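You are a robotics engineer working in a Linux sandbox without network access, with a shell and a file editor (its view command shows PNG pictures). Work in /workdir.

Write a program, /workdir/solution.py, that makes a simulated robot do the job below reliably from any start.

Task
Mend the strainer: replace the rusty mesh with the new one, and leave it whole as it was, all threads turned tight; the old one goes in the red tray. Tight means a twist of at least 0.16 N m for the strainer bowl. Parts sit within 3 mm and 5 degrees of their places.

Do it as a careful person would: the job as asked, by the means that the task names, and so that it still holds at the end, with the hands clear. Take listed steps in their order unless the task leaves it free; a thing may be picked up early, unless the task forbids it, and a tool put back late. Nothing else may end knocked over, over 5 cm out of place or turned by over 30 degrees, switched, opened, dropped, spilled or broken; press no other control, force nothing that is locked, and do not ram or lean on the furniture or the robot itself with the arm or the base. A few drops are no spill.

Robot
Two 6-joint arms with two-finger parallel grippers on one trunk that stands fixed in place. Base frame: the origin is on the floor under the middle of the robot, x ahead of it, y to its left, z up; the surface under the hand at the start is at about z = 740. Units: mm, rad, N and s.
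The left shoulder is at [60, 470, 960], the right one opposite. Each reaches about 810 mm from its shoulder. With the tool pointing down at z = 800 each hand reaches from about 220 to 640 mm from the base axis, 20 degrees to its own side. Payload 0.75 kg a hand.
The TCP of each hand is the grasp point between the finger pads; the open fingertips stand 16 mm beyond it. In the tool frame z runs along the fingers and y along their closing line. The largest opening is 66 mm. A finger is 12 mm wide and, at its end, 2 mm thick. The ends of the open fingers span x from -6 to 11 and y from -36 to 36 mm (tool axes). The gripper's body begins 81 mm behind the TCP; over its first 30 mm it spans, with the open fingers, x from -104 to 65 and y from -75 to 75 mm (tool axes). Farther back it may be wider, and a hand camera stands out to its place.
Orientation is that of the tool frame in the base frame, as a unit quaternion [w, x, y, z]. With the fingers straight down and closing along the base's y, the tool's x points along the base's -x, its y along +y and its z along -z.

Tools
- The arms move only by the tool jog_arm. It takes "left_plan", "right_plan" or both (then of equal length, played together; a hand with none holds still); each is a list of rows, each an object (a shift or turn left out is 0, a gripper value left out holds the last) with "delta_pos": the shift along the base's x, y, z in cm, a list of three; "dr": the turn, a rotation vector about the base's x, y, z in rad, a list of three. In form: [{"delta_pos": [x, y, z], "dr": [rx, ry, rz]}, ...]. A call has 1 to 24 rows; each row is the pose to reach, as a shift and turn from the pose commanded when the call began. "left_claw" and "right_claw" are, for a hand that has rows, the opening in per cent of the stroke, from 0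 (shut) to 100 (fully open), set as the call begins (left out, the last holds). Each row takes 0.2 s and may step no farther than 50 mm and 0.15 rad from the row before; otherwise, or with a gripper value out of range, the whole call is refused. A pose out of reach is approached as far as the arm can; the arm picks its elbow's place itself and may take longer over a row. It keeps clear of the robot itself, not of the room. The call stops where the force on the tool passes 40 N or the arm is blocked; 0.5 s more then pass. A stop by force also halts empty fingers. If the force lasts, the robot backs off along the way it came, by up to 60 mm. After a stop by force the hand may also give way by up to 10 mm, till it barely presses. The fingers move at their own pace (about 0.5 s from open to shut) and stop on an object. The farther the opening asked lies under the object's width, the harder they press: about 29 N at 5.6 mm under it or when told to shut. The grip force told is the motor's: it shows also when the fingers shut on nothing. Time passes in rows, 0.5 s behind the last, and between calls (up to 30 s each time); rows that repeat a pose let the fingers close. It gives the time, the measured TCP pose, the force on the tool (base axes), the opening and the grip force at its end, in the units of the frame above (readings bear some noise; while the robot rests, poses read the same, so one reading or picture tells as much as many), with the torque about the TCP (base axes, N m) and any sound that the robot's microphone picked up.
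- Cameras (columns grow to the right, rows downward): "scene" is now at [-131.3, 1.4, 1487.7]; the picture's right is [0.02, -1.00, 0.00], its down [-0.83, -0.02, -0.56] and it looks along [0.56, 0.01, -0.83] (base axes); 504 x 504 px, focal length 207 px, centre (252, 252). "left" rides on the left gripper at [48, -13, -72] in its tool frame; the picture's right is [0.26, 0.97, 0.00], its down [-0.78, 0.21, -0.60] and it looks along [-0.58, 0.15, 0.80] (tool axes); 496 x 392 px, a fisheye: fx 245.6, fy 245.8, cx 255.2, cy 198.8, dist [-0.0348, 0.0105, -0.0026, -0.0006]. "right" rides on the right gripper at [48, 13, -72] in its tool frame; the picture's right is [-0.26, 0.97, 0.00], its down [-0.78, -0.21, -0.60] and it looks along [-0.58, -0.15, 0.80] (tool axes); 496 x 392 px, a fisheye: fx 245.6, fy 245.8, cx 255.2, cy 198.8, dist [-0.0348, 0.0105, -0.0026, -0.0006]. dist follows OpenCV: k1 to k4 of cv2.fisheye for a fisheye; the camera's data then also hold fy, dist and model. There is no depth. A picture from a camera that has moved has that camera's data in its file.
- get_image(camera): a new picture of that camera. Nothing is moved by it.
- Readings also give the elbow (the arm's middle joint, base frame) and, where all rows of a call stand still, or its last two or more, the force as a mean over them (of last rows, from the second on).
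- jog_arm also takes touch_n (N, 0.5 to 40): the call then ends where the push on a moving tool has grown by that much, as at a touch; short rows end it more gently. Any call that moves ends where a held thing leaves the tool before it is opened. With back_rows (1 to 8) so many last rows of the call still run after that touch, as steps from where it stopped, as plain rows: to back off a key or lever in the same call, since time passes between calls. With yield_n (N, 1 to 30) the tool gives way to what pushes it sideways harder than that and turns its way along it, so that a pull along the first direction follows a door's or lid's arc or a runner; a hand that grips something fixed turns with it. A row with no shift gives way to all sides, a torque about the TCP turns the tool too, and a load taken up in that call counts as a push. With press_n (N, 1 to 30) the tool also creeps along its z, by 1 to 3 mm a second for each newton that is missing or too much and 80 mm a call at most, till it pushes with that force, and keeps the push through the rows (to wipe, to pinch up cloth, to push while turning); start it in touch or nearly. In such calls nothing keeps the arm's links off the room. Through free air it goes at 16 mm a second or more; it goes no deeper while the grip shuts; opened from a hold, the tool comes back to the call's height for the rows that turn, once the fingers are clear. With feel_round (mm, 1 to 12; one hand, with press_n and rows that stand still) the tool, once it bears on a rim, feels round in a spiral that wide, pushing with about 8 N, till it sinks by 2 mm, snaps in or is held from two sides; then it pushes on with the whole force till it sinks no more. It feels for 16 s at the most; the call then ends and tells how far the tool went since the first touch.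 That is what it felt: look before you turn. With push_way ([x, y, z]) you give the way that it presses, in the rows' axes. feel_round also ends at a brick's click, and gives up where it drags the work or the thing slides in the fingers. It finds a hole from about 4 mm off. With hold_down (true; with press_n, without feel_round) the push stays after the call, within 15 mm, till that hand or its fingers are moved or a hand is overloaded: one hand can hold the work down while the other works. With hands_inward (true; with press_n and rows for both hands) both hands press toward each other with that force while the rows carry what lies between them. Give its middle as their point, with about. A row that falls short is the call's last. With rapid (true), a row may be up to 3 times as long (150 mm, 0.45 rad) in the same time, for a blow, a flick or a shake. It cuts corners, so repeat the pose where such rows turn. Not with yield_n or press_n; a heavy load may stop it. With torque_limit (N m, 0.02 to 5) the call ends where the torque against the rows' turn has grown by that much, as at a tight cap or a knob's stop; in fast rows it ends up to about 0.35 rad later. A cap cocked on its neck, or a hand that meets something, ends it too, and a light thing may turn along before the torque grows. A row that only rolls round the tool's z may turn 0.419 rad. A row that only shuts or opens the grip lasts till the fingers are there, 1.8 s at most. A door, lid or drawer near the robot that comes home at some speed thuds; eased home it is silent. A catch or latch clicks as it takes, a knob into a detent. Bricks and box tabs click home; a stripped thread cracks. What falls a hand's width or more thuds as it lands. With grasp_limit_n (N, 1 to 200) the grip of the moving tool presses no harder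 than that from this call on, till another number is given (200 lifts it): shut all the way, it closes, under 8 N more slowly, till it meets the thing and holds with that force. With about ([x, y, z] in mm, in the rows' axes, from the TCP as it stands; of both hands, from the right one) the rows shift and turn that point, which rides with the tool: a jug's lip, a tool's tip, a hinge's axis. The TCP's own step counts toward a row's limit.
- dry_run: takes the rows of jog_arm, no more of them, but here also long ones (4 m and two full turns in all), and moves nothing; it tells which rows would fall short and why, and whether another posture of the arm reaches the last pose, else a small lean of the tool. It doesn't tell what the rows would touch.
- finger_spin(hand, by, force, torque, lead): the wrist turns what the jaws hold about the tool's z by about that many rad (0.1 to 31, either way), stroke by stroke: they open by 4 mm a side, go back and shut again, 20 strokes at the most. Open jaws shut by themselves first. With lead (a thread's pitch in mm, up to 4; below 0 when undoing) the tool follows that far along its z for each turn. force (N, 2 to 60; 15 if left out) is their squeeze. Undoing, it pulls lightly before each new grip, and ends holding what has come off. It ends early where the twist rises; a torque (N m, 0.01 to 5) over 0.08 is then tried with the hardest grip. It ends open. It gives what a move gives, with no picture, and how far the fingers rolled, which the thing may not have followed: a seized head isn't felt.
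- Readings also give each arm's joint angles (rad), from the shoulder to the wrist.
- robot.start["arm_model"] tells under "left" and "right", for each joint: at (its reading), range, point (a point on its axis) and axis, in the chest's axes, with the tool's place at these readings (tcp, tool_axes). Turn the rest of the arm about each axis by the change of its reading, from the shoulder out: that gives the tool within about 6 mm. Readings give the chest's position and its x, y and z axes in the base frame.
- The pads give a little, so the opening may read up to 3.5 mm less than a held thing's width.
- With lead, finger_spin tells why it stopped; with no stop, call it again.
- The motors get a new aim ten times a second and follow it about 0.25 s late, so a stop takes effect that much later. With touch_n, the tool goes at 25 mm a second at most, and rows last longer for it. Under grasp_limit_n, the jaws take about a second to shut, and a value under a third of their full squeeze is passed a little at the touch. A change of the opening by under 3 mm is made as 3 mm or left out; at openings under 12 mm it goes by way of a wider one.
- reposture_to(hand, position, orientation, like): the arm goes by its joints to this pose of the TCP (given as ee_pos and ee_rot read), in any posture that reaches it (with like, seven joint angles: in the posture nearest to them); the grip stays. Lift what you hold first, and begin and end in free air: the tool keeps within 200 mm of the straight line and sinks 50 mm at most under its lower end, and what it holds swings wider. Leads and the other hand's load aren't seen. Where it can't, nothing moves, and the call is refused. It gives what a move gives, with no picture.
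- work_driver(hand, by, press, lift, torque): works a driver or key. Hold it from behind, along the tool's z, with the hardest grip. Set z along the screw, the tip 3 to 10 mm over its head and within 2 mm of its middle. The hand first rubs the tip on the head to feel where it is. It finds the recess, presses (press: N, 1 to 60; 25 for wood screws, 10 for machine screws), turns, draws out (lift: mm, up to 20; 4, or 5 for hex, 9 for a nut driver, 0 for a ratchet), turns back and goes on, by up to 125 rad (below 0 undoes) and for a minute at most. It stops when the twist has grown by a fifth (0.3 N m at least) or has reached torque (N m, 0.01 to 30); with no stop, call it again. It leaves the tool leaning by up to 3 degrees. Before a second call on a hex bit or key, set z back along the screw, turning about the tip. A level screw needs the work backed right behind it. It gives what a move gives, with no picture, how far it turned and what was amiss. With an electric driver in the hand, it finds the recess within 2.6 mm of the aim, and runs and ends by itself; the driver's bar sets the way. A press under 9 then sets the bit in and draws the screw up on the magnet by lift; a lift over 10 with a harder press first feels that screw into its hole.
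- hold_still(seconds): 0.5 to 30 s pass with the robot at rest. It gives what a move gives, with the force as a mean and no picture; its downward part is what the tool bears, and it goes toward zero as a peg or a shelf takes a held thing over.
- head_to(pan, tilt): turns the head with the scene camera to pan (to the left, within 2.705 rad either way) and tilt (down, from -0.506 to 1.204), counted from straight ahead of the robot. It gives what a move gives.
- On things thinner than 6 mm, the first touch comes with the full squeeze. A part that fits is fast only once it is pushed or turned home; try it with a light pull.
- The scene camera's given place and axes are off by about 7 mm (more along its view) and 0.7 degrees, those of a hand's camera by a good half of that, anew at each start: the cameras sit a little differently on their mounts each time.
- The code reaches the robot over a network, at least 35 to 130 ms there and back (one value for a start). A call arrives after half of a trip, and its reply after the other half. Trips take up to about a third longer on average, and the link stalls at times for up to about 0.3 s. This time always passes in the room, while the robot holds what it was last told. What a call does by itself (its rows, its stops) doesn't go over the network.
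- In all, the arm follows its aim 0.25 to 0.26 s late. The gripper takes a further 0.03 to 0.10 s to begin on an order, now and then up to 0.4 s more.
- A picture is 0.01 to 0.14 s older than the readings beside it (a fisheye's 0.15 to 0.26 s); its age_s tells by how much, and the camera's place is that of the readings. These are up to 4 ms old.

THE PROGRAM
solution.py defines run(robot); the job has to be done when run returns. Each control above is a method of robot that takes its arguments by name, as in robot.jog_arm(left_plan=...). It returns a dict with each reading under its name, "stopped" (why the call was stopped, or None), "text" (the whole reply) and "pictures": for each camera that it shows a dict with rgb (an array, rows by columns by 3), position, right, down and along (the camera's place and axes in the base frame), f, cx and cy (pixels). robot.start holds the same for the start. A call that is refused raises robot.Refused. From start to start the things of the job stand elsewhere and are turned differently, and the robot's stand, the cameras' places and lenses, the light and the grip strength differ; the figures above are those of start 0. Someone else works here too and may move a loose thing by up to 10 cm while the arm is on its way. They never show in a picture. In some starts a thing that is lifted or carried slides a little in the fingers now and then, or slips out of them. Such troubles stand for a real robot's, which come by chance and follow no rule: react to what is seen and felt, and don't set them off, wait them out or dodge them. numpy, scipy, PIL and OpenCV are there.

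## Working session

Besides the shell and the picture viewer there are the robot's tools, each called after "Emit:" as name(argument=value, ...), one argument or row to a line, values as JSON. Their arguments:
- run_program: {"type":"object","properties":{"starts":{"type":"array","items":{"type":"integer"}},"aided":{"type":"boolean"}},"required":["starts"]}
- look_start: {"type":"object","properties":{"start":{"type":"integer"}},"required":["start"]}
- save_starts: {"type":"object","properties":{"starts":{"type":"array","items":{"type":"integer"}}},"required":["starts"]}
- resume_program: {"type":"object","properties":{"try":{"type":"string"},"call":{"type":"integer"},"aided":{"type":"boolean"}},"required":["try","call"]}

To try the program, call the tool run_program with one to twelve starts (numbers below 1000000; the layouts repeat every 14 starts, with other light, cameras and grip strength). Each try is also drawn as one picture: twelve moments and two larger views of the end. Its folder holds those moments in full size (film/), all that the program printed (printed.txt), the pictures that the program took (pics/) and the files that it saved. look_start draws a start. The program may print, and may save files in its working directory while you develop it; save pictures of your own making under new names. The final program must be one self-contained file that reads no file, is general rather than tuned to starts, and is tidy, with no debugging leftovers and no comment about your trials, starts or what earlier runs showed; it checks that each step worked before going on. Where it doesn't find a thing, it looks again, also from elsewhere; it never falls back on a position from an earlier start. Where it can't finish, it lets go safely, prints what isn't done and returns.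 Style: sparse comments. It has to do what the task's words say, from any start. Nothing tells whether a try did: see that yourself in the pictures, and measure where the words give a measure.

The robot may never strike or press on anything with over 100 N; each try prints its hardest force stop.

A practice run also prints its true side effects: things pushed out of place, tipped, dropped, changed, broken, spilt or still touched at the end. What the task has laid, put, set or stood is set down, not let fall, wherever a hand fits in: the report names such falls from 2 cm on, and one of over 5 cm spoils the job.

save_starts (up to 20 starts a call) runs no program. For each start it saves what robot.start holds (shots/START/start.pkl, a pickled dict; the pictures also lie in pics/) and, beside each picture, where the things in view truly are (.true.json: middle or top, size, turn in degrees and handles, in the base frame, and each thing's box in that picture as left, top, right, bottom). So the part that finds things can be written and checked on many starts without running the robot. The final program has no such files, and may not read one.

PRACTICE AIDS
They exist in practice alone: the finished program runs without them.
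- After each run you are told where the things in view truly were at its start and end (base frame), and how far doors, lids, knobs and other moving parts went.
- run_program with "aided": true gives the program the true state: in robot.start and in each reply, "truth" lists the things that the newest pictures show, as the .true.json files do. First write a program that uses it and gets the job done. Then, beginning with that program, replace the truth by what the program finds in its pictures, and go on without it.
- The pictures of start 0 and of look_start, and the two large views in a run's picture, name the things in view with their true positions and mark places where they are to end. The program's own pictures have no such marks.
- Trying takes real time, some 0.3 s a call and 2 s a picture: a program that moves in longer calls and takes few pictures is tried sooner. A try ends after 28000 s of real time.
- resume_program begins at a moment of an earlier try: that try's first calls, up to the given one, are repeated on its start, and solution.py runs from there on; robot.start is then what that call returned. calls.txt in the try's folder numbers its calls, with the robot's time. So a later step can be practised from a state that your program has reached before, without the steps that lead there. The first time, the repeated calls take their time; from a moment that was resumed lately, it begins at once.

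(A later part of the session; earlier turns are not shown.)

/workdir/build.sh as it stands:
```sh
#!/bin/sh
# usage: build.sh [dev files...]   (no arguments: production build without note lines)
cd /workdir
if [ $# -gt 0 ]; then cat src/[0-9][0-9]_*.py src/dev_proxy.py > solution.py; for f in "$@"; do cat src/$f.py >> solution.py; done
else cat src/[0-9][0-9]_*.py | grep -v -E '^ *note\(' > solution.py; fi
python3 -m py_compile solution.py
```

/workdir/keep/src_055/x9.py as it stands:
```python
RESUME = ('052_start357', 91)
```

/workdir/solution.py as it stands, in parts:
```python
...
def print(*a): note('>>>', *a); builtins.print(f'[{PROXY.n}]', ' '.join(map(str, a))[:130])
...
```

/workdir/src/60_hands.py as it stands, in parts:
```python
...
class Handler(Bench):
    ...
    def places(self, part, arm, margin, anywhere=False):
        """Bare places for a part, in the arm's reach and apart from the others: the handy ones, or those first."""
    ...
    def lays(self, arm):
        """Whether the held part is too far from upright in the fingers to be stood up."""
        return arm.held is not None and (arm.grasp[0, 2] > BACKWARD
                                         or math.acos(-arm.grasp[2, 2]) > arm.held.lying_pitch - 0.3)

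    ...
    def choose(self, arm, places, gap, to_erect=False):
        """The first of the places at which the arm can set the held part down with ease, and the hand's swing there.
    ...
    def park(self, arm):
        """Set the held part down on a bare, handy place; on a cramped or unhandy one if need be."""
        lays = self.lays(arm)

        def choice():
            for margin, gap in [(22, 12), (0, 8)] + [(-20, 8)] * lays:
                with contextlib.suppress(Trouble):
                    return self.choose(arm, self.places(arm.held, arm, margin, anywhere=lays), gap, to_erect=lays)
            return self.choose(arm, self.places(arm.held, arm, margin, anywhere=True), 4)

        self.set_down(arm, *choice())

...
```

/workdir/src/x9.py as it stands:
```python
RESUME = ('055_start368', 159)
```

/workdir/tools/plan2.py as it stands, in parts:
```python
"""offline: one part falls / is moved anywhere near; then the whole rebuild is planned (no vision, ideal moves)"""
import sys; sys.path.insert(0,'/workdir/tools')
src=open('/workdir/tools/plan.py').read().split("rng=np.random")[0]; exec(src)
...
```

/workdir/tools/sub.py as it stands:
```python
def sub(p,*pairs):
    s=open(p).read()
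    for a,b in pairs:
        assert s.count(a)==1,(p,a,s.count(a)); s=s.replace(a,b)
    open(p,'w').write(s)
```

```bash
cd /workdir && export OMP_NUM_THREADS=1 && cat > /tmp/e.py <<'EOF'
import sys; sys.path.insert(0,'/workdir/tools')
from sub import sub
sub('/workdir/src/60_hands.py',
('''        lays = self.lays(arm)

        def choice():
            for margin, gap in [(22, 12), (0, 8)] + [(-20, 8)] * lays:
                with contextlib.suppress(Trouble):
                    return self.choose(arm, self.places(arm.held, arm, margin, anywhere=lays), gap, to_erect=lays)
            return self.choose(arm, self.places(arm.held, arm, margin, anywhere=True), 4)
''','''        lays = self.lays(arm)
        demands = [(22, 12), (0, 8), (-20, 8)] if lays else [(22, 12), (0, 8)]

        def choice():
            for margin, gap in demands:
                with contextlib.suppress(Trouble):
                    return self.choose(arm, self.places(arm.held, arm, margin, anywhere=lays), gap, to_erect=lays)
            return self.choose(arm, self.places(arm.held, arm, demands[-1][0], anywhere=True), 4)
'''))
EOF
python3 /tmp/e.py && ./build.sh none && for a in "046_start346 6" ; do ( time python3 tools/plan2.py $a ) 2>&1 | cut -c1-240 | grep -v -E '^(user|sys|$)'; done; cp solution.py /tmp/sol_dev.py; head -20 tools/plan.py
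```

```text
[('rusty mesh', array([ 428., -355.])), ('new mesh', array([ 312., -162.])), ('keeper', array([ 632., -357.])), ('bowl', array([ 590., -238.])), ('cover', array([ 491., -138.]))] [367.3   0.1] 230.0
grip new mesh 1.0 0.21 0
grip keeper 1.0 0.28 0
erect bowl left 1.35 [0, 3.141592653589793, 0.55]
park [550. 180. 740.] 0.9 0.75 True
erect bowl left 2.49 [0.62, 0, 0]
park [270.  80. 740.] -0.7 0.75 False
grip bowl 1.0 0.07 -1
grip cover 1.0 0.28 0
('046_start346', 6, 'bowl', array([539.,  30.]), array([-0.7, -0.7,  0. ]), ['new', 'r12', 'kee', 'r16', 'bow', 'l90', 'l54', 'r4', 'cov', 'r16'], '')
real	0m9.728s
"""offline test of make_handy planning for fallen parts (no vision, ideal moves)"""
import sys; sys.path.insert(0,'/workdir/tools')
from off import *
import math
real_q=S.Arm.q.fget
S.Arm.q=property(lambda a: a._q if hasattr(a,'_q') else real_q(a))
S.Arm.follow=lambda a,path,free=True: setattr(a,'_q',path[-1])
S.Arm.grip=lambda a,w: None; S.Arm.relax=lambda a: None
LOG=[]
def pick(j,arm,part,grip):
    j.travel(arm,arm.in_reach(S.shifted(grip(part.T),60*S.Z))); arm.move(grip(part.T)); arm.held,arm.grasp,arm.span=part,S.inverse(arm.tool)@part.T,part.span; LOG.append(arm.side[0]+'%.0f'%np.degrees(np.arccos(-arm.grasp[2,2])))
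def set_down(j,arm,place,swing):
    part=arm.held; j.travel(arm,j.resting_at(arm,place+35*S.Z,swing)); arm.move(j.resting_at(arm,place,swing)); laid=j.lays(arm); j.release(arm)
    if not laid: part.T=S.pose(place)
    else:
        rest=part.rests[-1]; m=part.middle; T=S.pose(R=S.turn((S.bearing(part.T[:3,2])-S.bearing(rest[:3,2]))*S.Z))@rest; part.T=S.shifted(T,S.at_height(m-S.apply(T,part.height/2*S.Z),0))
S.Handler.pick=pick; S.Handler.set_down=set_down
def pick_fake(j,arm,part,grip): pick(j,arm,part,grip)
rng=np.random.default_rng(int(sys.argv[1])); bad=n=0; import glob
for run in sorted(glob.glob('/workdir/runs/035_*'))[int(sys.argv[1])%2::2]:
```

```bash
cd /workdir && export OMP_NUM_THREADS=1 && (nohup python3 tools/plan2.py 0 14 1 > /tmp/plan2_a.txt 2>&1 &) ; sleep 8; echo "RESUME = ('055_start374', 304)" > src/x9.py; ./build.sh none x11 x9; tail -3 solution.py
```

```text
    steps[job.done] = name, once; Job.steps = lambda job: steps
    plain_body(job)
RESUME = ('055_start374', 304)
```

Emit:
resume_program(
  try="055_start374",
  call=304,
)

```text
start 374: the program ran to its end; ended at 850 s after 286 calls; force stops 0; side effects: none; picture: runs/058_start374/film.png
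truly, at the start (base frame, mm): strainer head middle [370.0, -13.0, 799.0], turned -114.0 degrees; new mesh middle [373.0, 277.0, 774.0], turned 6.0 degrees; strainer cover middle [370.0, -13.0, 856.0], turned -114.0 degrees; scrap top [419.0, -372.0, 744.0], turned -61.0 degrees; strainer board middle [396.0, 234.0, 744.0], turned -101.0 degrees; red tray middle [419.0, -372.0, 755.0], turned -61.0 degrees; leaflet middle [751.0, 68.0, 873.0], turned -85.0 degrees
truly, at the end (base frame, mm): strainer head middle [370.0, -14.0, 799.0], turned -115.0 degrees; new mesh middle [371.0, -14.0, 824.0], turned 77.0 degrees; mesh keeper middle [370.0, -14.0, 859.0], turned 96.0 degrees; strainer bowl middle [370.0, -14.0, 845.0], turned 78.0 degrees; strainer cover middle [370.0, -14.0, 856.0], turned -115.0 degrees; rusty mesh middle [421.0, -373.0, 770.0], turned -156.0 degrees; scrap top [419.0, -372.0, 744.0], turned -61.0 degrees; red tray middle [419.0, -372.0, 755.0], turned -61.0 degrees; strainer board middle [396.0, 234.0, 744.0], turned -101.0 degrees; purple towel middle [611.0, 518.0, 768.0], its own corners [[577.0, 557.0, 775.0], [549.0, 487.0, 803.0], [700.0, 462.0, 786.0], [702.0, 582.0, 757.0]], 19% lying open; green linen box middle [610.0, 520.0, 775.0], turned -90.0 degrees; banded pack of pillowcases middle [378.0, -786.0, 967.0], turned 179.0 degrees; banded pack of pillowcases middle [378.0, -786.0, 932.0], turned -178.0 degrees; banded pack of pillowcases middle [377.0, -786.0, 897.0], turned -178.0 degrees
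[304] While pressing on the keeper: forced.
[307] While pressing on the keeper: the right arm fell short.
[351] While pressing on the keeper: the keeper is nowhere in sight.
```

```bash
cd /workdir && cat tools/n.sh; grep -v -E '^\S+ (align|head|down|held|rel|screw|work|press)' runs/058_start374/notes.txt | cut -c1-170 | head -90; cat /tmp/plan2_a.txt
```

```text
#!/bin/sh
# n.sh run from to [exclude regex]
echo "== $1"; awk -F'[][ ]' -v a=$2 -v b=$3 '$2>=a && $2<=b' /workdir/runs/$1/notes.txt | grep -v -E "\] (${4:-TRUE})" | cut -c1-125
[304 471s] ===== pressing on the keeper
[304 471s] >>> While pressing on the keeper: forced.
[307 474s] >>> While pressing on the keeper: the right arm fell short.
[312 483s] head [376.  -22.8 737.7] [-0.5  0.4 57.3] 0.765 0.696
[312 483s] seated [-0.  -0.3 -2.1] 0.521 0.496
[316 490s] search keeper [285.7  19.3 747.7] [284.3  30.4 750.4] [ 0.3 -0.8 -0.5] 0
[319 493s] search keeper [340.  60. 740.] [286.1  29.2 753.4] [-0.  0. -1.] 0
[323 500s] search keeper [340. -70. 740.] [0. 0. 0.] [0. 0. 1.] 0
[327 507s] search keeper [340. 230. 740.] [0. 0. 0.] [0. 0. 1.] 0
[330 511s] search keeper [520.  60. 740.] [291.6  28.5 749.1] [-0.6 -0.6 -0.5] 0
[334 518s] search keeper [520. -70. 740.] [288.   17.2 747.8] [-0.6  0.6 -0.5] 0
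[337 523s] search keeper [ 340. -230.  740.] [ 371.9 -406.8  754.3] [ 0.8 -0.4 -0.5] 0.3
[341 529s] search keeper [520. 230. 740.] [761.1 179.9 738. ] [-0. -0.  1.] 0.251
[345 535s] search keeper [ 520. -230.  740.] [ 438.8 -403.2  753.5] [ 0.3 -0.8 -0.5] 0
[348 539s] search keeper [ 340. -400.  740.] [ 220.4 -523.   752.9] [ 0.6 -0.7 -0.4] 0.498
[351 542s] search keeper [ 520. -400.  740.] [ 443.7 -374.8  740. ] [0. 0. 1.] 0
[351 542s] >>> While pressing on the keeper: the keeper is nowhere in sight.
[356 550s] head [376.7 -22.  736.7] [-0.7 -0.1 57.3] 0.778 0.721
[356 550s] seated [ 0.4  0.8 -2.2] 0.555 0.524
[360 557s] search keeper [241.4  59.8 747.7] [288.1  23.7 737.8] [0. 0. 1.] 0.784
[363 561s] search keeper [288.1  23.8 746.3] [287.4  25.9 739.5] [ 0. -0.  1.] 0.797
[363 561s] shift keeper 0.447 left
[363 561s] grip keeper 0.447 0.28 1
[366 578s] keeper [286.6  27.5 740.4] [ 0.4  0.1 57.3] 0.83 0.8
[366 578s] align [-1.8  1.9 -9.2] 0.419
[368 580s] keeper [286.2  27.9 741.3] [ 0.8  0.1 57.3] 0.714 0.624
[368 580s] align [ 0.9 -0.1  1.1] 0.368
[370 582s] gripped 16.7
[371 582s] held [ 4.5  0.2 23.6] [-17.2   0.1 -54.6] 0.651
[372 584s] park [290.  80. 740.] -0.7 0.75 False
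[375 594s] held [ 4.   0.4 24.6] [-16.4  -0.2 -54.9] 0.774
[376 596s] down 18 0.629
[377 597s] down 9 1.26
[378 599s] down 0 1.63
[379 600s] down -3 4.33
[383 604s] keeper [289.5  77.7 741.5] [-0.1  0.2 57.3] 0.77 0.737
[383 604s] grip keeper 0.655 0.21 1
[388 617s] keeper [287.6  70.9 738.4] [ 0.2 -0.2 57.3] 0.781 0.772
[388 617s] align [ -6.3  -7.8 -11. ] 0.911
[390 619s] keeper [287.3  70.6 738.6] [ 0.1  0.4 57.3] 0.829 0.815
[390 619s] align [-1.1  2.7  6.9] 0.412
[392 621s] keeper [287.2  70.8 738.4] [-0.1 -0.3 57.3] 0.741 0.732
[392 621s] align [-2.  -2.1 -5.9] 0.0488
[394 623s] keeper [287.1  71.  738.3] [-0.1 -0.2 57.3] 0.724 0.719
[394 623s] align [-0.3  0.1  0.1] 0.304
[396 625s] gripped 16.7
[397 625s] held [ 4.6 -0.  25.3] [ -9.3   0.4 -56.5] 0.717
[401 634s] held [ 5.4 -0.1 25.4] [-15.1  -0.3 -55.3] 0.812
[401 634s] head [375.4 -24.7 738.5] [-0.1  0.9 57.3] 0.714 0.636
[401 634s] rel keeper [ -0.6   1.8 128.1]
[401 634s] align [ 1.9 -0.2  3. ] 4.8
[403 636s] held [ 5.5  0.  25.3] [-15.   -0.9 -55.3] 0.848
[403 636s] head [375.3 -24.9 739.8] [-0.2  0.7 57.3] 0.721 0.644
[403 636s] rel keeper [ -0.3   0.9 125.6]
[403 636s] align [ 1.  -0.   5.4] 1.05
[405 637s] held [ 5.3 -0.  25.6] [-14.9  -0.8 -55.3] 0.813
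[405 637s] head [375.3 -24.6 739.6] [-0.2  0.7 57.3] 0.741 0.674
[405 637s] rel keeper [  1.   -0.1 130.7]
[405 637s] align [-0.5 -0.9  0.3] 0.489
[407 639s] held [ 5.4  0.1 25.4] [-14.9  -1.2 -55.3] 0.813
[407 639s] head [374.9 -25.1 740.1] [-0.1  0.8 57.3] 0.736 0.686
[407 639s] rel keeper [  0.    0.3 126.1]
[407 639s] align [ 0.3 -0.2 -2.1] 0.575
[408 641s] work 113 0 117.4
[409 644s] work 113 2 116.5
[410 648s] work 113 3.5 115.5
[411 648s] held [ 6.5  0.1 24.7] [-20.   -1.2 -53.7] 0.833
[411 648s] head [375.1 -25.1 740. ] [-0.   0.9 57.3] 0.739 0.684
[411 648s] rel keeper [ -1.1   0.4 115.9]
[412 650s] work 108.3 0 113.6
[413 650s] held [ 6.5 -0.1 24.9] [-20.7  -0.3 -53.4] 0.847
[413 650s] head [375.1 -25.  739.8] [ 0.   0.9 57.3] 0.744 0.68
[413 650s] rel keeper [ -0.6   0.1 113.7]
[414 651s] press 5 112.0
[415 652s] press 7.5 111.6
[416 654s] press 10 111.4
[417 655s] press 12.5 111.3
[418 656s] !! {'heard': 'snap'}
[418 656s] press 15 110.3
[422 660s] stack 0.764 0.659
[422 660s] head [375.4 -24.6 739.7] [-0.3  0.9 57.3] 0.764 0.723
[422 660s] TRUE
[422 660s] ===== screwing on the bowl
[422 660s] grip bowl 1 0.28 0
[425 665s] bowl [ 592.4 -219.1  741.7] [-0.   0.6 57.3] 0.758 0.747
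[425 665s] align [  1.6   4.7 -10.6] 0.13
[427 667s] bowl [ 592.3 -218.9  741.7] [ 0.1  0.5 57.3] 0.744 0.735
[427 667s] align [ 0.4 -1.2 -0.3] 0.504
[429 670s] bowl [ 591.4 -219.6  742.3] [ 0.1  0.5 57.3] 0.644 0.605
[429 670s] align [-0.  -2.   0.2] 0.197
046_start343 8 keeper [577.  35.] [ 0.8  0.3 -0.5] new,r16,kee,r16,r16,r16,r16,r16  XX the keeper cannot be brought within the right hand
046_start345 12 cover [662. -48.] [1.  0.3 0. ] new,r16,kee,r16,bow,r16,cov  XX the cover cannot be brought within the right hand'
046_start349 3 bowl [607. -76.] [ 0.8 -0.6  0. ] new,r20,kee,r16,bow,r16,r16,r16,r16,r16  XX the bowl cannot be brought within the right hand's
046_start349 4 new mesh [646. -76.] [-0.4 -0.9  0. ] new,r16,r16,r16,r16,r16  XX the new mesh cannot be brought within the right ha
```

View /workdir/runs/058_start374/film.png

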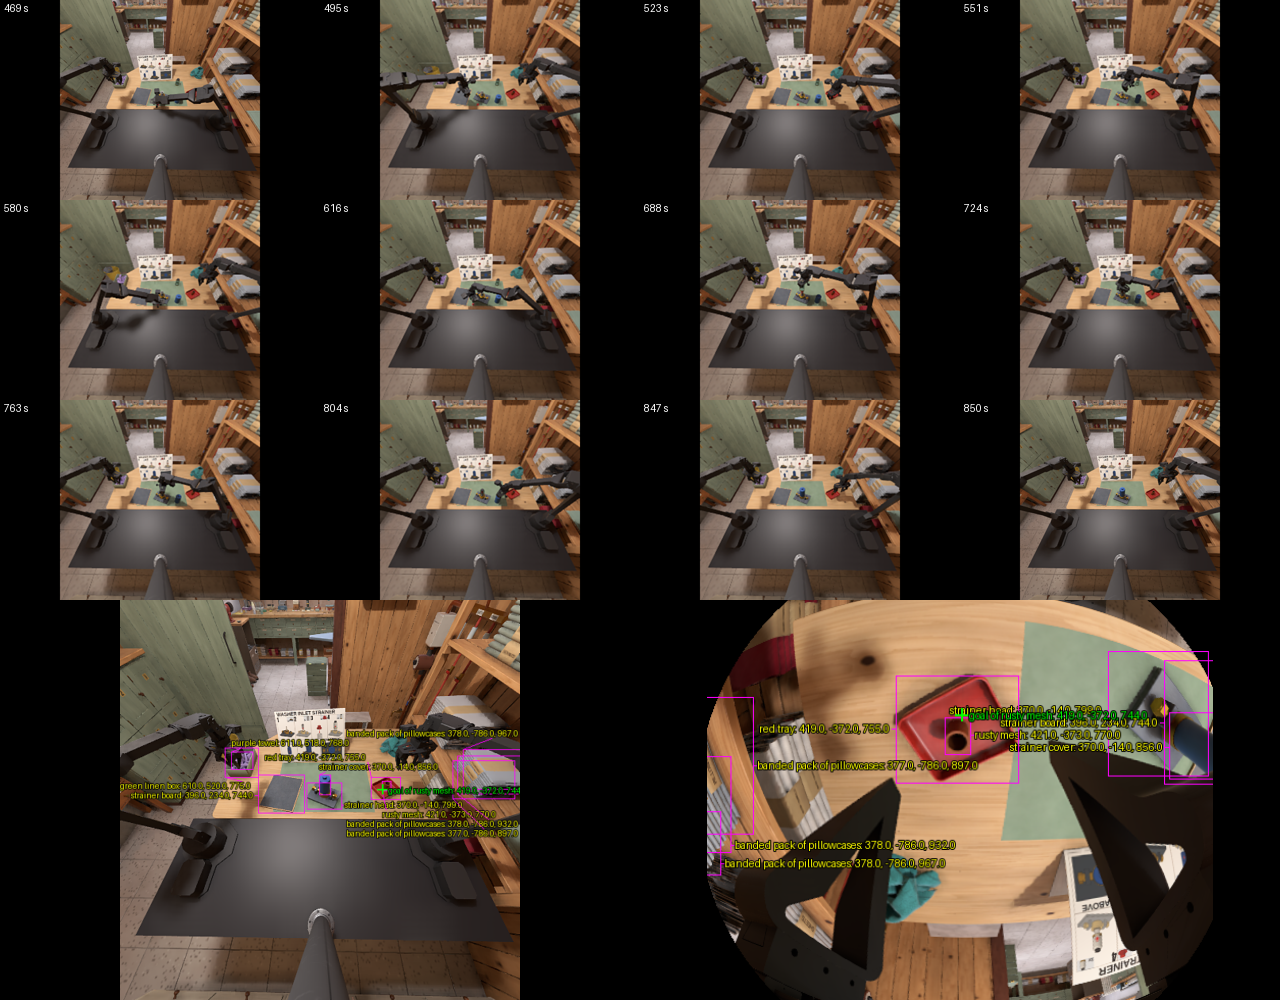

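```bash
cd /workdir && for i in $(seq 56); do pgrep -f plan2.py >/dev/null || break; sleep 10; done; cut -c1-170 /tmp/plan2_a.txt; ./build.sh && wc solution.py && awk 'length>120' solution.py | wc -l; python3 -m pyflakes solution.py 2>&1 | head; grep -n -E 'note|truth|open\(|pickle|print\(' solution.py
```

```text
046_start343 8 keeper [577.  35.] [ 0.8  0.3 -0.5] new,r16,kee,r16,r16,r16,r16,r16  XX the keeper cannot be brought within the right hand
046_start345 12 cover [662. -48.] [1.  0.3 0. ] new,r16,kee,r16,bow,r16,cov  XX the cover cannot be brought within the right hand'
046_start349 3 bowl [607. -76.] [ 0.8 -0.6  0. ] new,r20,kee,r16,bow,r16,r16,r16,r16,r16  XX the bowl cannot be brought within the right hand's
046_start349 4 new mesh [646. -76.] [-0.4 -0.9  0. ] new,r16,r16,r16,r16,r16  XX the new mesh cannot be brought within the right ha
046_start349 13 keeper [571. -54.] [-0.8 -0.4 -0.5] new,r20,kee,r16,r16,r16,r16,r16  XX the keeper cannot be brought within the right hand
055_start366 12 keeper [ 238. -168.] [ 0.8  0.3 -0.5] new,r16,kee,r16,r16,r16,r16,r16  XX the keeper cannot be brought within the right hand
6 224 297
 1980 10826 88709 solution.py
0
python3.13: No module named pyflakes
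1945:                print(f"While {name}: {trouble}.")
1954:            print(f"While letting go: {trouble}.")
1978:            print("Not done:", "; ".join(name for name, _ in steps[k:]) + ".")
1980:    print("The strainer is mended.")
```

```bash
cd /workdir && cat > tools/lint.py <<'EOF'
import ast,re,collections,builtins,symtable
s=open('/workdir/solution.py').read(); t=ast.parse(s)
words=collections.Counter(re.findall(r'[A-Za-z_]\w*',s))
defs=set()
for n in ast.walk(t):
    if isinstance(n,(ast.FunctionDef,ast.ClassDef)): defs.add(n.name)
    if isinstance(n,ast.Name) and isinstance(n.ctx,ast.Store): defs.add(n.id)
    if isinstance(n,ast.Attribute) and isinstance(n.ctx,ast.Store): defs.add(n.attr)
    if isinstance(n,ast.Import): defs|={(a.asname or a.name) for a in n.names}
print('once:',[d for d in defs if words[d]<2])
for f in ast.walk(t):
    if isinstance(f,ast.FunctionDef):
        st={n.id for n in ast.walk(f) if isinstance(n,ast.Name) and isinstance(n.ctx,ast.Store)}|{a.arg for a in f.args.args}
        ld={n.id for n in ast.walk(f) if isinstance(n,ast.Name) and isinstance(n.ctx,ast.Load)}
        u=st-ld-{'_','self'}
        if u: print('unused in',f.name,u)
top=symtable.symtable(s,'s','exec'); G={x.get_name() for x in top.get_symbols() if x.is_assigned() or x.is_imported() or x.is_namespace()}
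def walk(tb):
    for x in tb.get_symbols():
        if x.is_global() and x.is_referenced() and x.get_name() not in G and not hasattr(builtins,x.get_name()): print('undefined',x.get_name(),tb.get_name())
    for c in tb.get_children(): walk(c)
walk(top)
EOF
python3 tools/lint.py; cp -r src keep/src_059; cp solution.py keep/solution_059.py
```

```text
once: ['run']
```

Emit:
run_program(
  starts=[376,377,378,379,380,381,382,383,384,385,386,387],
)

```text
start 376: the program ran to its end; ended at 622 s after 428 calls; force stops 0; side effects: none; picture: runs/059_start376/film.png
truly, at the start (base frame, mm): strainer head middle [305.0, -24.0, 799.0], turned -96.0 degrees; new mesh middle [263.0, 169.0, 774.0], turned 140.0 degrees; strainer cover middle [305.0, -24.0, 856.0], turned -96.0 degrees; scrap top [317.0, -357.0, 744.0], turned -52.0 degrees; strainer board middle [363.0, 238.0, 744.0], turned -88.0 degrees; red tray middle [317.0, -357.0, 755.0], turned -52.0 degrees; leaflet middle [650.0, 7.0, 873.0], turned -84.0 degrees
truly, at the end (base frame, mm): strainer head middle [298.0, -30.0, 799.0], turned -93.0 degrees; new mesh middle [298.0, -29.0, 824.0], turned 131.0 degrees; strainer cover middle [298.0, -30.0, 856.0], turned -94.0 degrees; rusty mesh middle [318.0, -357.0, 770.0], turned -136.0 degrees; scrap top [317.0, -357.0, 744.0], turned -52.0 degrees; red tray middle [317.0, -357.0, 755.0], turned -52.0 degrees; strainer board middle [363.0, 238.0, 744.0], turned -88.0 degrees; purple towel middle [511.0, 518.0, 768.0], its own corners [[477.0, 557.0, 775.0], [449.0, 487.0, 803.0], [600.0, 462.0, 786.0], [602.0, 582.0, 757.0]], 19% lying open; green linen box middle [510.0, 520.0, 775.0], turned -90.0 degrees; banded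 pack of pillowcases middle [278.0, -786.0, 967.0], turned 179.0 degrees; banded pack of pillowcases middle [278.0, -786.0, 932.0], turned -178.0 degrees; teal t-shirt middle [690.0, -513.0, 770.0], its own corners (two of the hem, then the upper outer ends) [[636.0, -529.0, 741.0], [648.0, -467.0, 741.0], [672.0, -417.0, 741.0], [735.0, -531.0, 741.0]], the middle of its top edge [678.0, -462.0, 773.0], 21% lying open; banded pack of pillowcases middle [277.0, -786.0, 897.0], turned -178.0 degrees
The strainer is mended.

start 377: the program ran to its end; ended at 601 s after 438 calls; force stops 0; side effects: none; picture: runs/059_start377/film.png
truly, at the start (base frame, mm): strainer head middle [499.0, -131.0, 799.0], turned -59.0 degrees; new mesh middle [403.0, 60.0, 774.0], turned -58.0 degrees; strainer cover middle [499.0, -131.0, 856.0], turned -59.0 degrees; scrap top [468.0, -418.0, 744.0], turned -59.0 degrees; red tray middle [468.0, -418.0, 755.0], turned -59.0 degrees; strainer board middle [457.0, 138.0, 744.0], turned -92.0 degrees
truly, at the end (base frame, mm): strainer head middle [498.0, -132.0, 799.0], turned -60.0 degrees; new mesh middle [499.0, -133.0, 824.0], turned -48.0 degrees; strainer cover middle [498.0, -132.0, 856.0], turned -59.0 degrees; rusty mesh middle [470.0, -418.0, 770.0], turned -90.0 degrees; scrap top [468.0, -418.0, 744.0], turned -59.0 degrees; red tray middle [468.0, -418.0, 755.0], turned -59.0 degrees; strainer board middle [457.0, 138.0, 744.0], turned -92.0 degrees; purple towel middle [661.0, 418.0, 768.0], its own corners [[627.0, 457.0, 775.0], [599.0, 387.0, 803.0], [750.0, 362.0, 786.0], [752.0, 482.0, 757.0]], 19% lying open; green linen box middle [660.0, 420.0, 775.0], turned -90.0 degrees
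The strainer is mended.

start 378: the program ran to its end; ended at 588 s after 396 calls; force stops 0; side effects: none; picture: runs/059_start378/film.png
truly, at the start (base frame, mm): strainer head middle [438.0, -96.0, 799.0], turned -75.0 degrees; new mesh middle [422.0, 277.0, 774.0], turned 112.0 degrees; strainer cover middle [438.0, -96.0, 856.0], turned -75.0 degrees; scrap top [426.0, -339.0, 744.0], turned -69.0 degrees; red tray middle [426.0, -339.0, 755.0], turned -69.0 degrees; strainer board middle [460.0, 268.0, 744.0], turned -100.0 degrees
truly, at the end (base frame, mm): strainer head middle [436.0, -97.0, 799.0], turned -74.0 degrees; new mesh middle [437.0, -96.0, 824.0], turned 67.0 degrees; strainer cover middle [436.0, -97.0, 856.0], turned -75.0 degrees; rusty mesh middle [427.0, -339.0, 770.0], turned -99.0 degrees; scrap top [427.0, -339.0, 744.0], turned -69.0 degrees; red tray middle [427.0, -339.0, 755.0], turned -69.0 degrees; strainer board middle [460.0, 268.0, 744.0], turned -100.0 degrees; purple towel middle [661.0, 519.0, 768.0], its own corners [[627.0, 558.0, 775.0], [599.0, 487.0, 803.0], [750.0, 463.0, 786.0], [752.0, 583.0, 757.0]], 19% lying open; green linen box middle [660.0, 520.0, 775.0], turned -90.0 degrees; banded pack of pillowcases middle [428.0, -786.0, 967.0], turned 179.0 degrees; banded pack of pillowcases middle [428.0, -786.0, 932.0], turned -178.0 degrees; banded pack of pillowcases middle [428.0, -786.0, 897.0], turned -178.0 degrees
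The strainer is mended.

start 379: the program ran to its end; ended at 600 s after 401 calls; force stops 0; side effects: none; picture: runs/059_start379/film.png
truly, at the start (base frame, mm): strainer head middle [497.0, -147.0, 799.0], turned -165.0 degrees; new mesh middle [519.0, 122.0, 774.0], turned 180.0 degrees; strainer cover middle [497.0, -147.0, 856.0], turned -165.0 degrees; scrap top [419.0, -397.0, 744.0], turned -71.0 degrees; strainer board middle [500.0, 189.0, 744.0], turned -89.0 degrees; red tray middle [419.0, -397.0, 755.0], turned -71.0 degrees
truly, at the end (base frame, mm): strainer head middle [494.0, -148.0, 799.0], turned -164.0 degrees; new mesh middle [494.0, -147.0, 824.0], turned 146.0 degrees; strainer cover middle [494.0, -148.0, 856.0], turned -165.0 degrees; rusty mesh middle [419.0, -396.0, 770.0], turned 175.0 degrees; scrap top [420.0, -397.0, 744.0], turned -71.0 degrees; red tray middle [420.0, -397.0, 755.0], turned -71.0 degrees; strainer board middle [500.0, 189.0, 744.0], turned -89.0 degrees; purple towel middle [661.0, 469.0, 768.0], its own corners [[627.0, 508.0, 775.0], [599.0, 437.0, 803.0], [750.0, 413.0, 786.0], [752.0, 533.0, 757.0]], 19% lying open; green linen box middle [660.0, 470.0, 775.0], turned -90.0 degrees
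The strainer is mended.

start 380: the program ran to its end; ended at 670 s after 441 calls; force stops 0; side effects: none; picture: runs/059_start380/film.png
truly, at the start (base frame, mm): strainer head middle [384.0, -101.0, 799.0], turned -143.0 degrees; new mesh middle [358.0, 218.0, 774.0], turned 162.0 degrees; strainer cover middle [384.0, -101.0, 856.0], turned -143.0 degrees; scrap top [376.0, -346.0, 744.0], turned -76.0 degrees; red tray middle [376.0, -346.0, 755.0], turned -76.0 degrees; strainer board middle [466.0, 267.0, 744.0], turned -88.0 degrees; leaflet middle [736.0, -59.0, 873.0], turned -91.0 degrees
truly, at the end (base frame, mm): strainer head middle [384.0, -101.0, 799.0], turned -143.0 degrees; new mesh middle [384.0, -101.0, 824.0], turned 124.0 degrees; mesh keeper middle [384.0, -101.0, 859.0], turned -108.0 degrees; strainer bowl middle [384.0, -101.0, 845.0], turned 58.0 degrees; strainer cover middle [384.0, -101.0, 856.0], turned -144.0 degrees; rusty mesh middle [376.0, -347.0, 770.0], turned -172.0 degrees; scrap top [376.0, -346.0, 744.0], turned -76.0 degrees; red tray middle [376.0, -346.0, 755.0], turned -76.0 degrees; strainer board middle [466.0, 267.0, 744.0], turned -88.0 degrees; purple towel middle [611.0, 518.0, 768.0], its own corners [[577.0, 557.0, 775.0], [549.0, 487.0, 803.0], [700.0, 462.0, 786.0], [702.0, 582.0, 757.0]], 19% lying open; green linen box middle [610.0, 520.0, 775.0], turned -90.0 degrees; banded pack of pillowcases middle [378.0, -786.0, 967.0], turned 179.0 degrees; banded pack of pillowcases middle [378.0, -786.0, 932.0], turned -178.0 degrees; banded pack of pillowcases middle [377.0, -786.0, 897.0], turned -178.0 degrees
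While putting on the new mesh: the new mesh is not where it was.
The strainer is mended.

start 381: the program ran to its end; ended at 682 s after 464 calls; force stops 0; side effects: none; picture: runs/059_start381/film.png
truly, at the start (base frame, mm): strainer head middle [392.0, -11.0, 799.0], turned -121.0 degrees; new mesh middle [288.0, 210.0, 754.0], turned -82.0 degrees; strainer cover middle [392.0, -11.0, 856.0], turned -121.0 degrees; scrap top [351.0, -342.0, 744.0], turned -57.0 degrees; red tray middle [351.0, -342.0, 755.0], turned -57.0 degrees; strainer board middle [438.0, 260.0, 744.0], turned -82.0 degrees; leaflet middle [745.0, 0.0, 873.0], turned -96.0 degrees
truly, at the end (base frame, mm): strainer head middle [390.0, -11.0, 799.0], turned -120.0 degrees; new mesh middle [390.0, -11.0, 824.0], turned 113.0 degrees; strainer cover middle [390.0, -11.0, 856.0], turned -120.0 degrees; rusty mesh middle [352.0, -344.0, 770.0], turned -152.0 degrees; scrap top [351.0, -342.0, 744.0], turned -57.0 degrees; red tray middle [351.0, -342.0, 755.0], turned -57.0 degrees; strainer board middle [438.0, 260.0, 744.0], turned -82.0 degrees; purple towel middle [611.0, 518.0, 768.0], its own corners [[577.0, 557.0, 775.0], [549.0, 487.0, 803.0], [700.0, 462.0, 786.0], [702.0, 582.0, 757.0]], 19% lying open; green linen box middle [610.0, 520.0, 775.0], turned -90.0 degrees; banded pack of pillowcases middle [378.0, -786.0, 967.0], turned 179.0 degrees; banded pack of pillowcases middle [378.0, -786.0, 932.0], turned -178.0 degrees; banded pack of pillowcases middle [377.0, -786.0, 897.0], turned -178.0 degrees
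While fetching the new mesh: the new mesh is not where it was.
The strainer is mended.

start 382: the program ran to its end; ended at 670 s after 480 calls; force stops 0; side effects: none; picture: runs/059_start382/film.png
truly, at the start (base frame, mm): strainer head middle [382.0, -98.0, 799.0], turned -92.0 degrees; new mesh middle [252.0, 197.0, 774.0], turned 95.0 degrees; strainer cover middle [382.0, -98.0, 856.0], turned -92.0 degrees; scrap top [266.0, -345.0, 744.0], turned -82.0 degrees; strainer board middle [291.0, 231.0, 744.0], turned -72.0 degrees; leaflet middle [648.0, 69.0, 873.0], turned -109.0 degrees; red tray middle [266.0, -345.0, 755.0], turned -82.0 degrees
truly, at the end (base frame, mm): strainer head middle [382.0, -99.0, 799.0], turned -92.0 degrees; new mesh middle [382.0, -99.0, 824.0], turned 80.0 degrees; strainer cover middle [382.0, -99.0, 856.0], turned -92.0 degrees; rusty mesh middle [267.0, -347.0, 770.0], turned -105.0 degrees; scrap top [266.0, -345.0, 744.0], turned -82.0 degrees; red tray middle [266.0, -345.0, 755.0], turned -82.0 degrees; strainer board middle [291.0, 231.0, 744.0], turned -72.0 degrees; purple towel middle [511.0, 518.0, 768.0], its own corners [[477.0, 557.0, 775.0], [449.0, 487.0, 803.0], [600.0, 462.0, 786.0], [602.0, 582.0, 757.0]], 19% lying open; green linen box middle [510.0, 520.0, 775.0], turned -90.0 degrees; banded pack of pillowcases middle [278.0, -786.0, 967.0], turned 179.0 degrees; banded pack of pillowcases middle [278.0, -786.0, 932.0], turned -178.0 degrees; teal t-shirt middle [690.0, -513.0, 770.0], its own corners (two of the hem, then the upper outer ends) [[636.0, -529.0, 741.0], [648.0, -467.0, 741.0], [672.0, -417.0, 741.0], [735.0, -531.0, 741.0]], the middle of its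 top edge [678.0, -462.0, 773.0], 21% lying open; banded pack of pillowcases middle [277.0, -786.0, 897.0], turned -178.0 degrees; leaflet middle [648.0, 69.0, 873.0], turned -109.0 degrees
While putting the rusty mesh in the tray: the rusty mesh did not touch down.
The strainer is mended.

start 383: the program ran to its end; ended at 581 s after 401 calls; force stops 0; side effects: none; picture: runs/059_start383/film.png
truly, at the start (base frame, mm): strainer head middle [359.0, -150.0, 799.0], turned -45.0 degrees; new mesh middle [373.0, 214.0, 774.0], turned 71.0 degrees; strainer cover middle [359.0, -150.0, 856.0], turned -45.0 degrees; scrap top [403.0, -370.0, 744.0], turned -100.0 degrees; strainer board middle [462.0, 190.0, 744.0], turned -80.0 degrees; red tray middle [403.0, -370.0, 755.0], turned -100.0 degrees
truly, at the end (base frame, mm): strainer head middle [358.0, -153.0, 799.0], turned -46.0 degrees; new mesh middle [359.0, -152.0, 824.0], turned 24.0 degrees; strainer cover middle [358.0, -153.0, 856.0], turned -45.0 degrees; rusty mesh middle [402.0, -369.0, 770.0], turned -76.0 degrees; scrap top [403.0, -370.0, 744.0], turned -100.0 degrees; red tray middle [403.0, -370.0, 755.0], turned -100.0 degrees; strainer board middle [462.0, 190.0, 744.0], turned -80.0 degrees; purple towel middle [611.0, 468.0, 768.0], its own corners [[577.0, 507.0, 775.0], [549.0, 437.0, 803.0], [700.0, 412.0, 786.0], [702.0, 532.0, 757.0]], 19% lying open; green linen box middle [610.0, 470.0, 775.0], turned -90.0 degrees
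The strainer is mended.

start 384: the program ran to its end; ended at 573 s after 406 calls; force stops 0; side effects: none; picture: runs/059_start384/film.png
truly, at the start (base frame, mm): strainer head middle [438.0, -94.0, 799.0], turned -123.0 degrees; new mesh middle [432.0, 219.0, 774.0], turned -54.0 degrees; strainer cover middle [438.0, -94.0, 856.0], turned -123.0 degrees; scrap top [307.0, -320.0, 744.0], turned -92.0 degrees; red tray middle [307.0, -320.0, 755.0], turned -92.0 degrees; strainer board middle [479.0, 244.0, 744.0], turned -88.0 degrees
truly, at the end (base frame, mm): strainer head middle [437.0, -97.0, 799.0], turned -124.0 degrees; new mesh middle [438.0, -97.0, 824.0], turned -96.0 degrees; strainer cover middle [437.0, -97.0, 856.0], turned -124.0 degrees; rusty mesh middle [304.0, -321.0, 770.0], turned -137.0 degrees; scrap top [307.0, -320.0, 744.0], turned -92.0 degrees; red tray middle [307.0, -320.0, 755.0], turned -92.0 degrees; strainer board middle [479.0, 244.0, 744.0], turned -88.0 degrees; purple towel middle [611.0, 518.0, 768.0], its own corners [[577.0, 557.0, 775.0], [549.0, 487.0, 803.0], [700.0, 462.0, 786.0], [702.0, 582.0, 757.0]], 19% lying open; green linen box middle [610.0, 520.0, 775.0], turned -90.0 degrees; banded pack of pillowcases middle [378.0, -786.0, 967.0], turned 179.0 degrees; banded pack of pillowcases middle [378.0, -786.0, 932.0], turned -178.0 degrees; banded pack of pillowcases middle [377.0, -786.0, 897.0], turned -178.0 degrees
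The strainer is mended.

start 385: the program ran to its end; ended at 610 s after 443 calls; force stops 0; side effects: none; picture: runs/059_start385/film.png
truly, at the start (base frame, mm): strainer head middle [493.0, -66.0, 799.0], turned -149.0 degrees; new mesh middle [424.0, 264.0, 774.0], turned -14.0 degrees; strainer cover middle [493.0, -66.0, 856.0], turned -149.0 degrees; scrap top [384.0, -363.0, 744.0], turned -111.0 degrees; strainer board middle [476.0, 253.0, 744.0], turned -75.0 degrees; red tray middle [384.0, -363.0, 755.0], turned -111.0 degrees
truly, at the end (base frame, mm): strainer head middle [491.0, -66.0, 799.0], turned -147.0 degrees; new mesh middle [490.0, -66.0, 824.0], turned -54.0 degrees; strainer cover middle [491.0, -66.0, 856.0], turned -148.0 degrees; rusty mesh middle [382.0, -363.0, 770.0], turned -177.0 degrees; scrap top [384.0, -363.0, 744.0], turned -111.0 degrees; red tray middle [384.0, -363.0, 755.0], turned -111.0 degrees; strainer board middle [476.0, 253.0, 744.0], turned -75.0 degrees; purple towel middle [611.0, 518.0, 768.0], its own corners [[577.0, 557.0, 775.0], [549.0, 487.0, 803.0], [700.0, 462.0, 786.0], [702.0, 582.0, 757.0]], 19% lying open; green linen box middle [610.0, 520.0, 775.0], turned -90.0 degrees; banded pack of pillowcases middle [378.0, -786.0, 967.0], turned 179.0 degrees; banded pack of pillowcases middle [378.0, -786.0, 932.0], turned -178.0 degrees; banded pack of pillowcases middle [377.0, -786.0, 897.0], turned -178.0 degrees
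The strainer is mended.

start 386: the program ran to its end; ended at 600 s after 401 calls; force stops 0; side effects: none; picture: runs/059_start386/film.png
truly, at the start (base frame, mm): strainer head middle [377.0, -51.0, 799.0], turned -38.0 degrees; new mesh middle [412.0, 267.0, 774.0], turned 146.0 degrees; strainer cover middle [377.0, -51.0, 856.0], turned -38.0 degrees; scrap top [385.0, -307.0, 744.0], turned -100.0 degrees; red tray middle [385.0, -307.0, 755.0], turned -100.0 degrees; strainer board middle [439.0, 258.0, 744.0], turned -69.0 degrees
truly, at the end (base frame, mm): strainer head middle [377.0, -51.0, 799.0], turned -38.0 degrees; new mesh middle [377.0, -51.0, 824.0], turned 143.0 degrees; strainer cover middle [377.0, -51.0, 856.0], turned -43.0 degrees; rusty mesh middle [386.0, -307.0, 770.0], turned -64.0 degrees; scrap top [385.0, -307.0, 744.0], turned -100.0 degrees; red tray middle [385.0, -307.0, 755.0], turned -100.0 degrees; strainer board middle [439.0, 258.0, 744.0], turned -69.0 degrees; purple towel middle [611.0, 519.0, 768.0], its own corners [[577.0, 558.0, 775.0], [549.0, 487.0, 803.0], [700.0, 463.0, 786.0], [702.0, 583.0, 757.0]], 19% lying open; green linen box middle [610.0, 520.0, 775.0], turned -90.0 degrees; banded pack of pillowcases middle [378.0, -786.0, 967.0], turned 179.0 degrees; banded pack of pillowcases middle [378.0, -786.0, 932.0], turned -178.0 degrees; banded pack of pillowcases middle [378.0, -786.0, 897.0], turned -178.0 degrees
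The strainer is mended.

start 387: the program ran to its end; ended at 595 s after 421 calls; force stops 0; side effects: none; picture: runs/059_start387/film.png
truly, at the start (base frame, mm): strainer head middle [443.0, -48.0, 799.0], turned -118.0 degrees; new mesh middle [411.0, 213.0, 774.0], turned 141.0 degrees; strainer cover middle [443.0, -48.0, 856.0], turned -118.0 degrees; scrap top [453.0, -400.0, 744.0], turned -103.0 degrees; strainer board middle [524.0, 196.0, 744.0], turned -91.0 degrees
truly, at the end (base frame, mm): strainer head middle [442.0, -48.0, 799.0], turned -118.0 degrees; new mesh middle [442.0, -47.0, 824.0], turned 103.0 degrees; strainer cover middle [442.0, -48.0, 856.0], turned -119.0 degrees; rusty mesh middle [450.0, -399.0, 770.0], turned -156.0 degrees; scrap top [453.0, -400.0, 744.0], turned -103.0 degrees; red tray middle [453.0, -400.0, 755.0], turned -103.0 degrees; strainer board middle [524.0, 196.0, 744.0], turned -91.0 degrees; purple towel middle [661.0, 468.0, 768.0], its own corners [[627.0, 507.0, 775.0], [599.0, 437.0, 803.0], [750.0, 412.0, 786.0], [752.0, 532.0, 757.0]], 19% lying open; green linen box middle [660.0, 470.0, 775.0], turned -90.0 degrees
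The strainer is mended.
```

```bash
cd /workdir; ls runs/059_start382 runs/059_start382/film | head -30; sed -n '1,4p;330,336p' runs/059_start382/calls.txt | cut -c1-300; ls runs/059_start382/pics | wc -l
```

```text
runs/059_start382:
calls.txt
film
film.png
pics
printed.txt
solution.py

runs/059_start382/film:
00_0s.png
01_22s.png
02_53s.png
03_96s.png
04_125s.png
05_159s.png
06_219s.png
07_271s.png
08_339s.png
09_419s.png
10_544s.png
11_670s.png
1 2.2 s jog_arm
2 5.4 s jog_arm
3 6.6 s head_to
4 6.7 s get_image
330 494.3 s get_image
331 497.0 s jog_arm
332 500.4 s jog_arm
333 501.9 s jog_arm
334 502.0 s get_image
335 504.1 s jog_arm
336 504.2 s get_image
268
```

View /workdir/runs/059_start382/film.png

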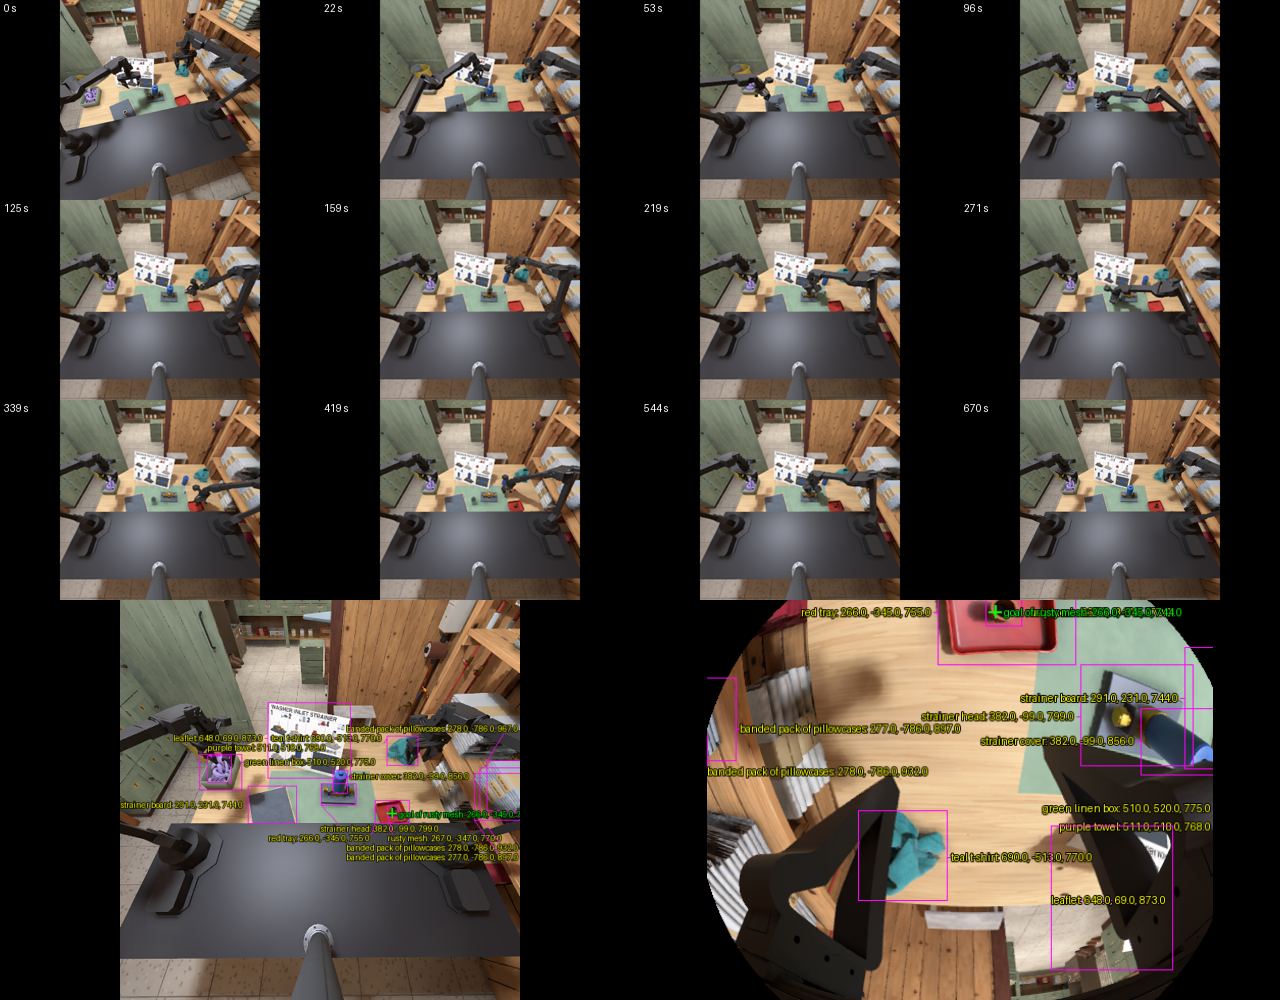

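```bash
cd /workdir && awk '$2>225 && $2<345' runs/059_start382/calls.txt | awk '{printf "%s:%s:%s ", $1,$2,substr($4,1,3)}'; echo; ls runs/059_start382/pics | grep png | tr '\n' ' '
```

```text
128:226.2:jog 129:227.2:jog 130:231.7:jog 131:232.5:jog 132:233.6:jog 133:235.6:jog 134:238.2:jog 135:239.2:jog 136:241.2:jog 137:241.2:get 138:244.3:jog 139:244.4:get 140:246.0:jog 141:246.0:get 142:247.6:jog 143:247.6:get 144:249.2:jog 145:249.2:get 146:250.1:jog 147:251.3:jog 148:251.4:get 149:253.6:jog 150:253.7:get 151:257.4:jog 152:262.4:jog 153:262.6:get 154:264.5:jog 155:265.9:jog 156:267.5:jog 157:269.2:jog 158:269.9:jog 159:271.1:jog 160:273.7:jog 161:273.8:get 162:275.1:jog 163:277.7:jog 164:277.8:get 165:279.4:jog 166:279.4:get 167:281.6:jog 168:281.7:get 169:283.2:jog 170:283.3:get 171:284.9:jog 172:285.1:get 173:286.0:jog 174:287.2:jog 175:287.3:get 176:288.8:jog 177:290.0:jog 178:291.1:jog 179:292.3:jog 180:292.4:get 181:294.2:jog 182:300.2:jog 183:300.3:get 184:302.4:jog 185:304.1:jog 186:306.1:jog 187:307.7:jog 188:308.5:jog 189:309.6:jog 190:311.8:jog 191:311.9:get 192:313.2:jog 193:317.0:jog 194:317.1:get 195:319.8:jog 196:319.9:get 197:320.8:jog 198:322.5:jog 199:322.6:get 200:324.7:jog 201:326.5:jog 202:326.6:get 203:328.5:jog 204:331.7:jog 205:335.7:jog 206:335.8:get 207:338.5:jog 208:338.6:get 209:340.5:jog 210:342.1:jog 211:343.8:jog 
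000_left.png 000_right.png 000_scene.png 005_scene.png 009_left.png 011_left.png 014_left.png 016_left.png 022_right.png 024_right.png 027_right.png 029_right.png 035_left.png 039_left.png 046_right.png 048_right.png 051_right.png 053_right.png 055_right.png 058_right.png 060_right.png 062_right.png 064_right.png 068_right.png 073_right.png 082_right.png 086_right.png 088_right.png 091_right.png 093_right.png 095_right.png 098_right.png 102_right.png 107_right.png 116_right.png 119_right.png 124_right.png 126_right.png 135_right.png 143_right.png 151_right.png 163_right.png 166_right.png 168_right.png 170_right.png 172_right.png 175_right.png 177_right.png 181_right.png 190_right.png 193_right.png 195_right.png 197_right.png 199_right.png 201_right.png 205_right.png 210_right.png 213_right.png 222_right.png 225_right.png 228_right.png 231_right.png 234_right.png 238_right.png 241_right.png 255_right.png 271_right.png 276_right.png 278_right.png 280_right.png 283_right.png 287_right.png 289_right.png 296_right.png 299_right.png 302_right.png 304_right.png 306_right.png 309_right.png 313_right.png 315_right.png 317_right.png 319_right.png 321_right.png 324_right.png 328_right.png 331_right.png 333_right.png 336_right.png 341_right.png 343_right.png 345_right.png 347_right.png 355_right.png 358_right.png 360_right.png 362_right.png 365_right.png 367_right.png 370_right.png 374_right.png 376_right.png 378_right.png 380_right.png 382_right.png 387_right.png 390_right.png 392_right.png 396_right.png 410_right.png 412_right.png 414_right.png 427_right.png 429_right.png 431_right.png 445_right.png 476_right.png 478_right.png 480_right.png 482_right.png 484_right.png 487_right.png 491_right.png 493_right.png 495_right.png 498_right.png 500_right.png 502_right.png 504_right.png 506_right.png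 508_right.png 518_right.png 521_right.png 524_right.png 
```

```bash
cd /workdir && cat > tools/v6.py <<'EOF'
import sys,glob,cv2,numpy as np
run,a,b=sys.argv[1],int(sys.argv[2]),int(sys.argv[3])
calls=[l.split() for l in open(f'/workdir/runs/{run}/calls.txt')]
gets=[int(c[0]) for c in calls if c[3]=='get_image']
pics=sorted(p for p in glob.glob(f'/workdir/runs/{run}/pics/*.png') if '/000_' not in p)
assert len(gets)==len(pics),(len(gets),len(pics))
ims=[]
for g,p in zip(gets,pics):
    if a<=g<=b:
        im=cv2.resize(cv2.imread(p),(496,392)); cv2.putText(im,str(g),(5,20),0,.7,(0,255,255),2); ims.append(im)
while len(ims)%3: ims.append(ims[0]*0)
cv2.imwrite('/tmp/v.png',np.vstack([np.hstack(ims[k:k+3]) for k in range(0,len(ims),3)]))
print(' '.join(f"{c[0]}:{c[1]}{'*'*(c[3]=='get_image')}" for c in calls if a<=int(c[0])<=b))
EOF
python3 tools/v6.py 059_start382 200 250
```

```text
200:324.7 201:326.5 202:326.6* 203:328.5 204:331.7 205:335.7 206:335.8* 207:338.5 208:338.6* 209:340.5 210:342.1 211:343.8 212:345.4 213:347.0 214:348.6 215:350.1 216:351.7 217:353.3 218:354.9 219:356.5 220:360.8 221:360.9* 222:363.2 223:364.6 224:366.0 225:367.1 226:368.3 227:369.5 228:370.7 229:371.9 230:373.0 231:374.2 232:375.4 233:376.4 234:377.6 235:379.8 236:379.8* 237:381.1 238:384.5 239:385.5 240:387.7 241:387.8* 242:390.2 243:390.3* 244:391.8 245:391.9* 246:392.7 247:394.4 248:394.5* 249:396.5 250:399.7
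```

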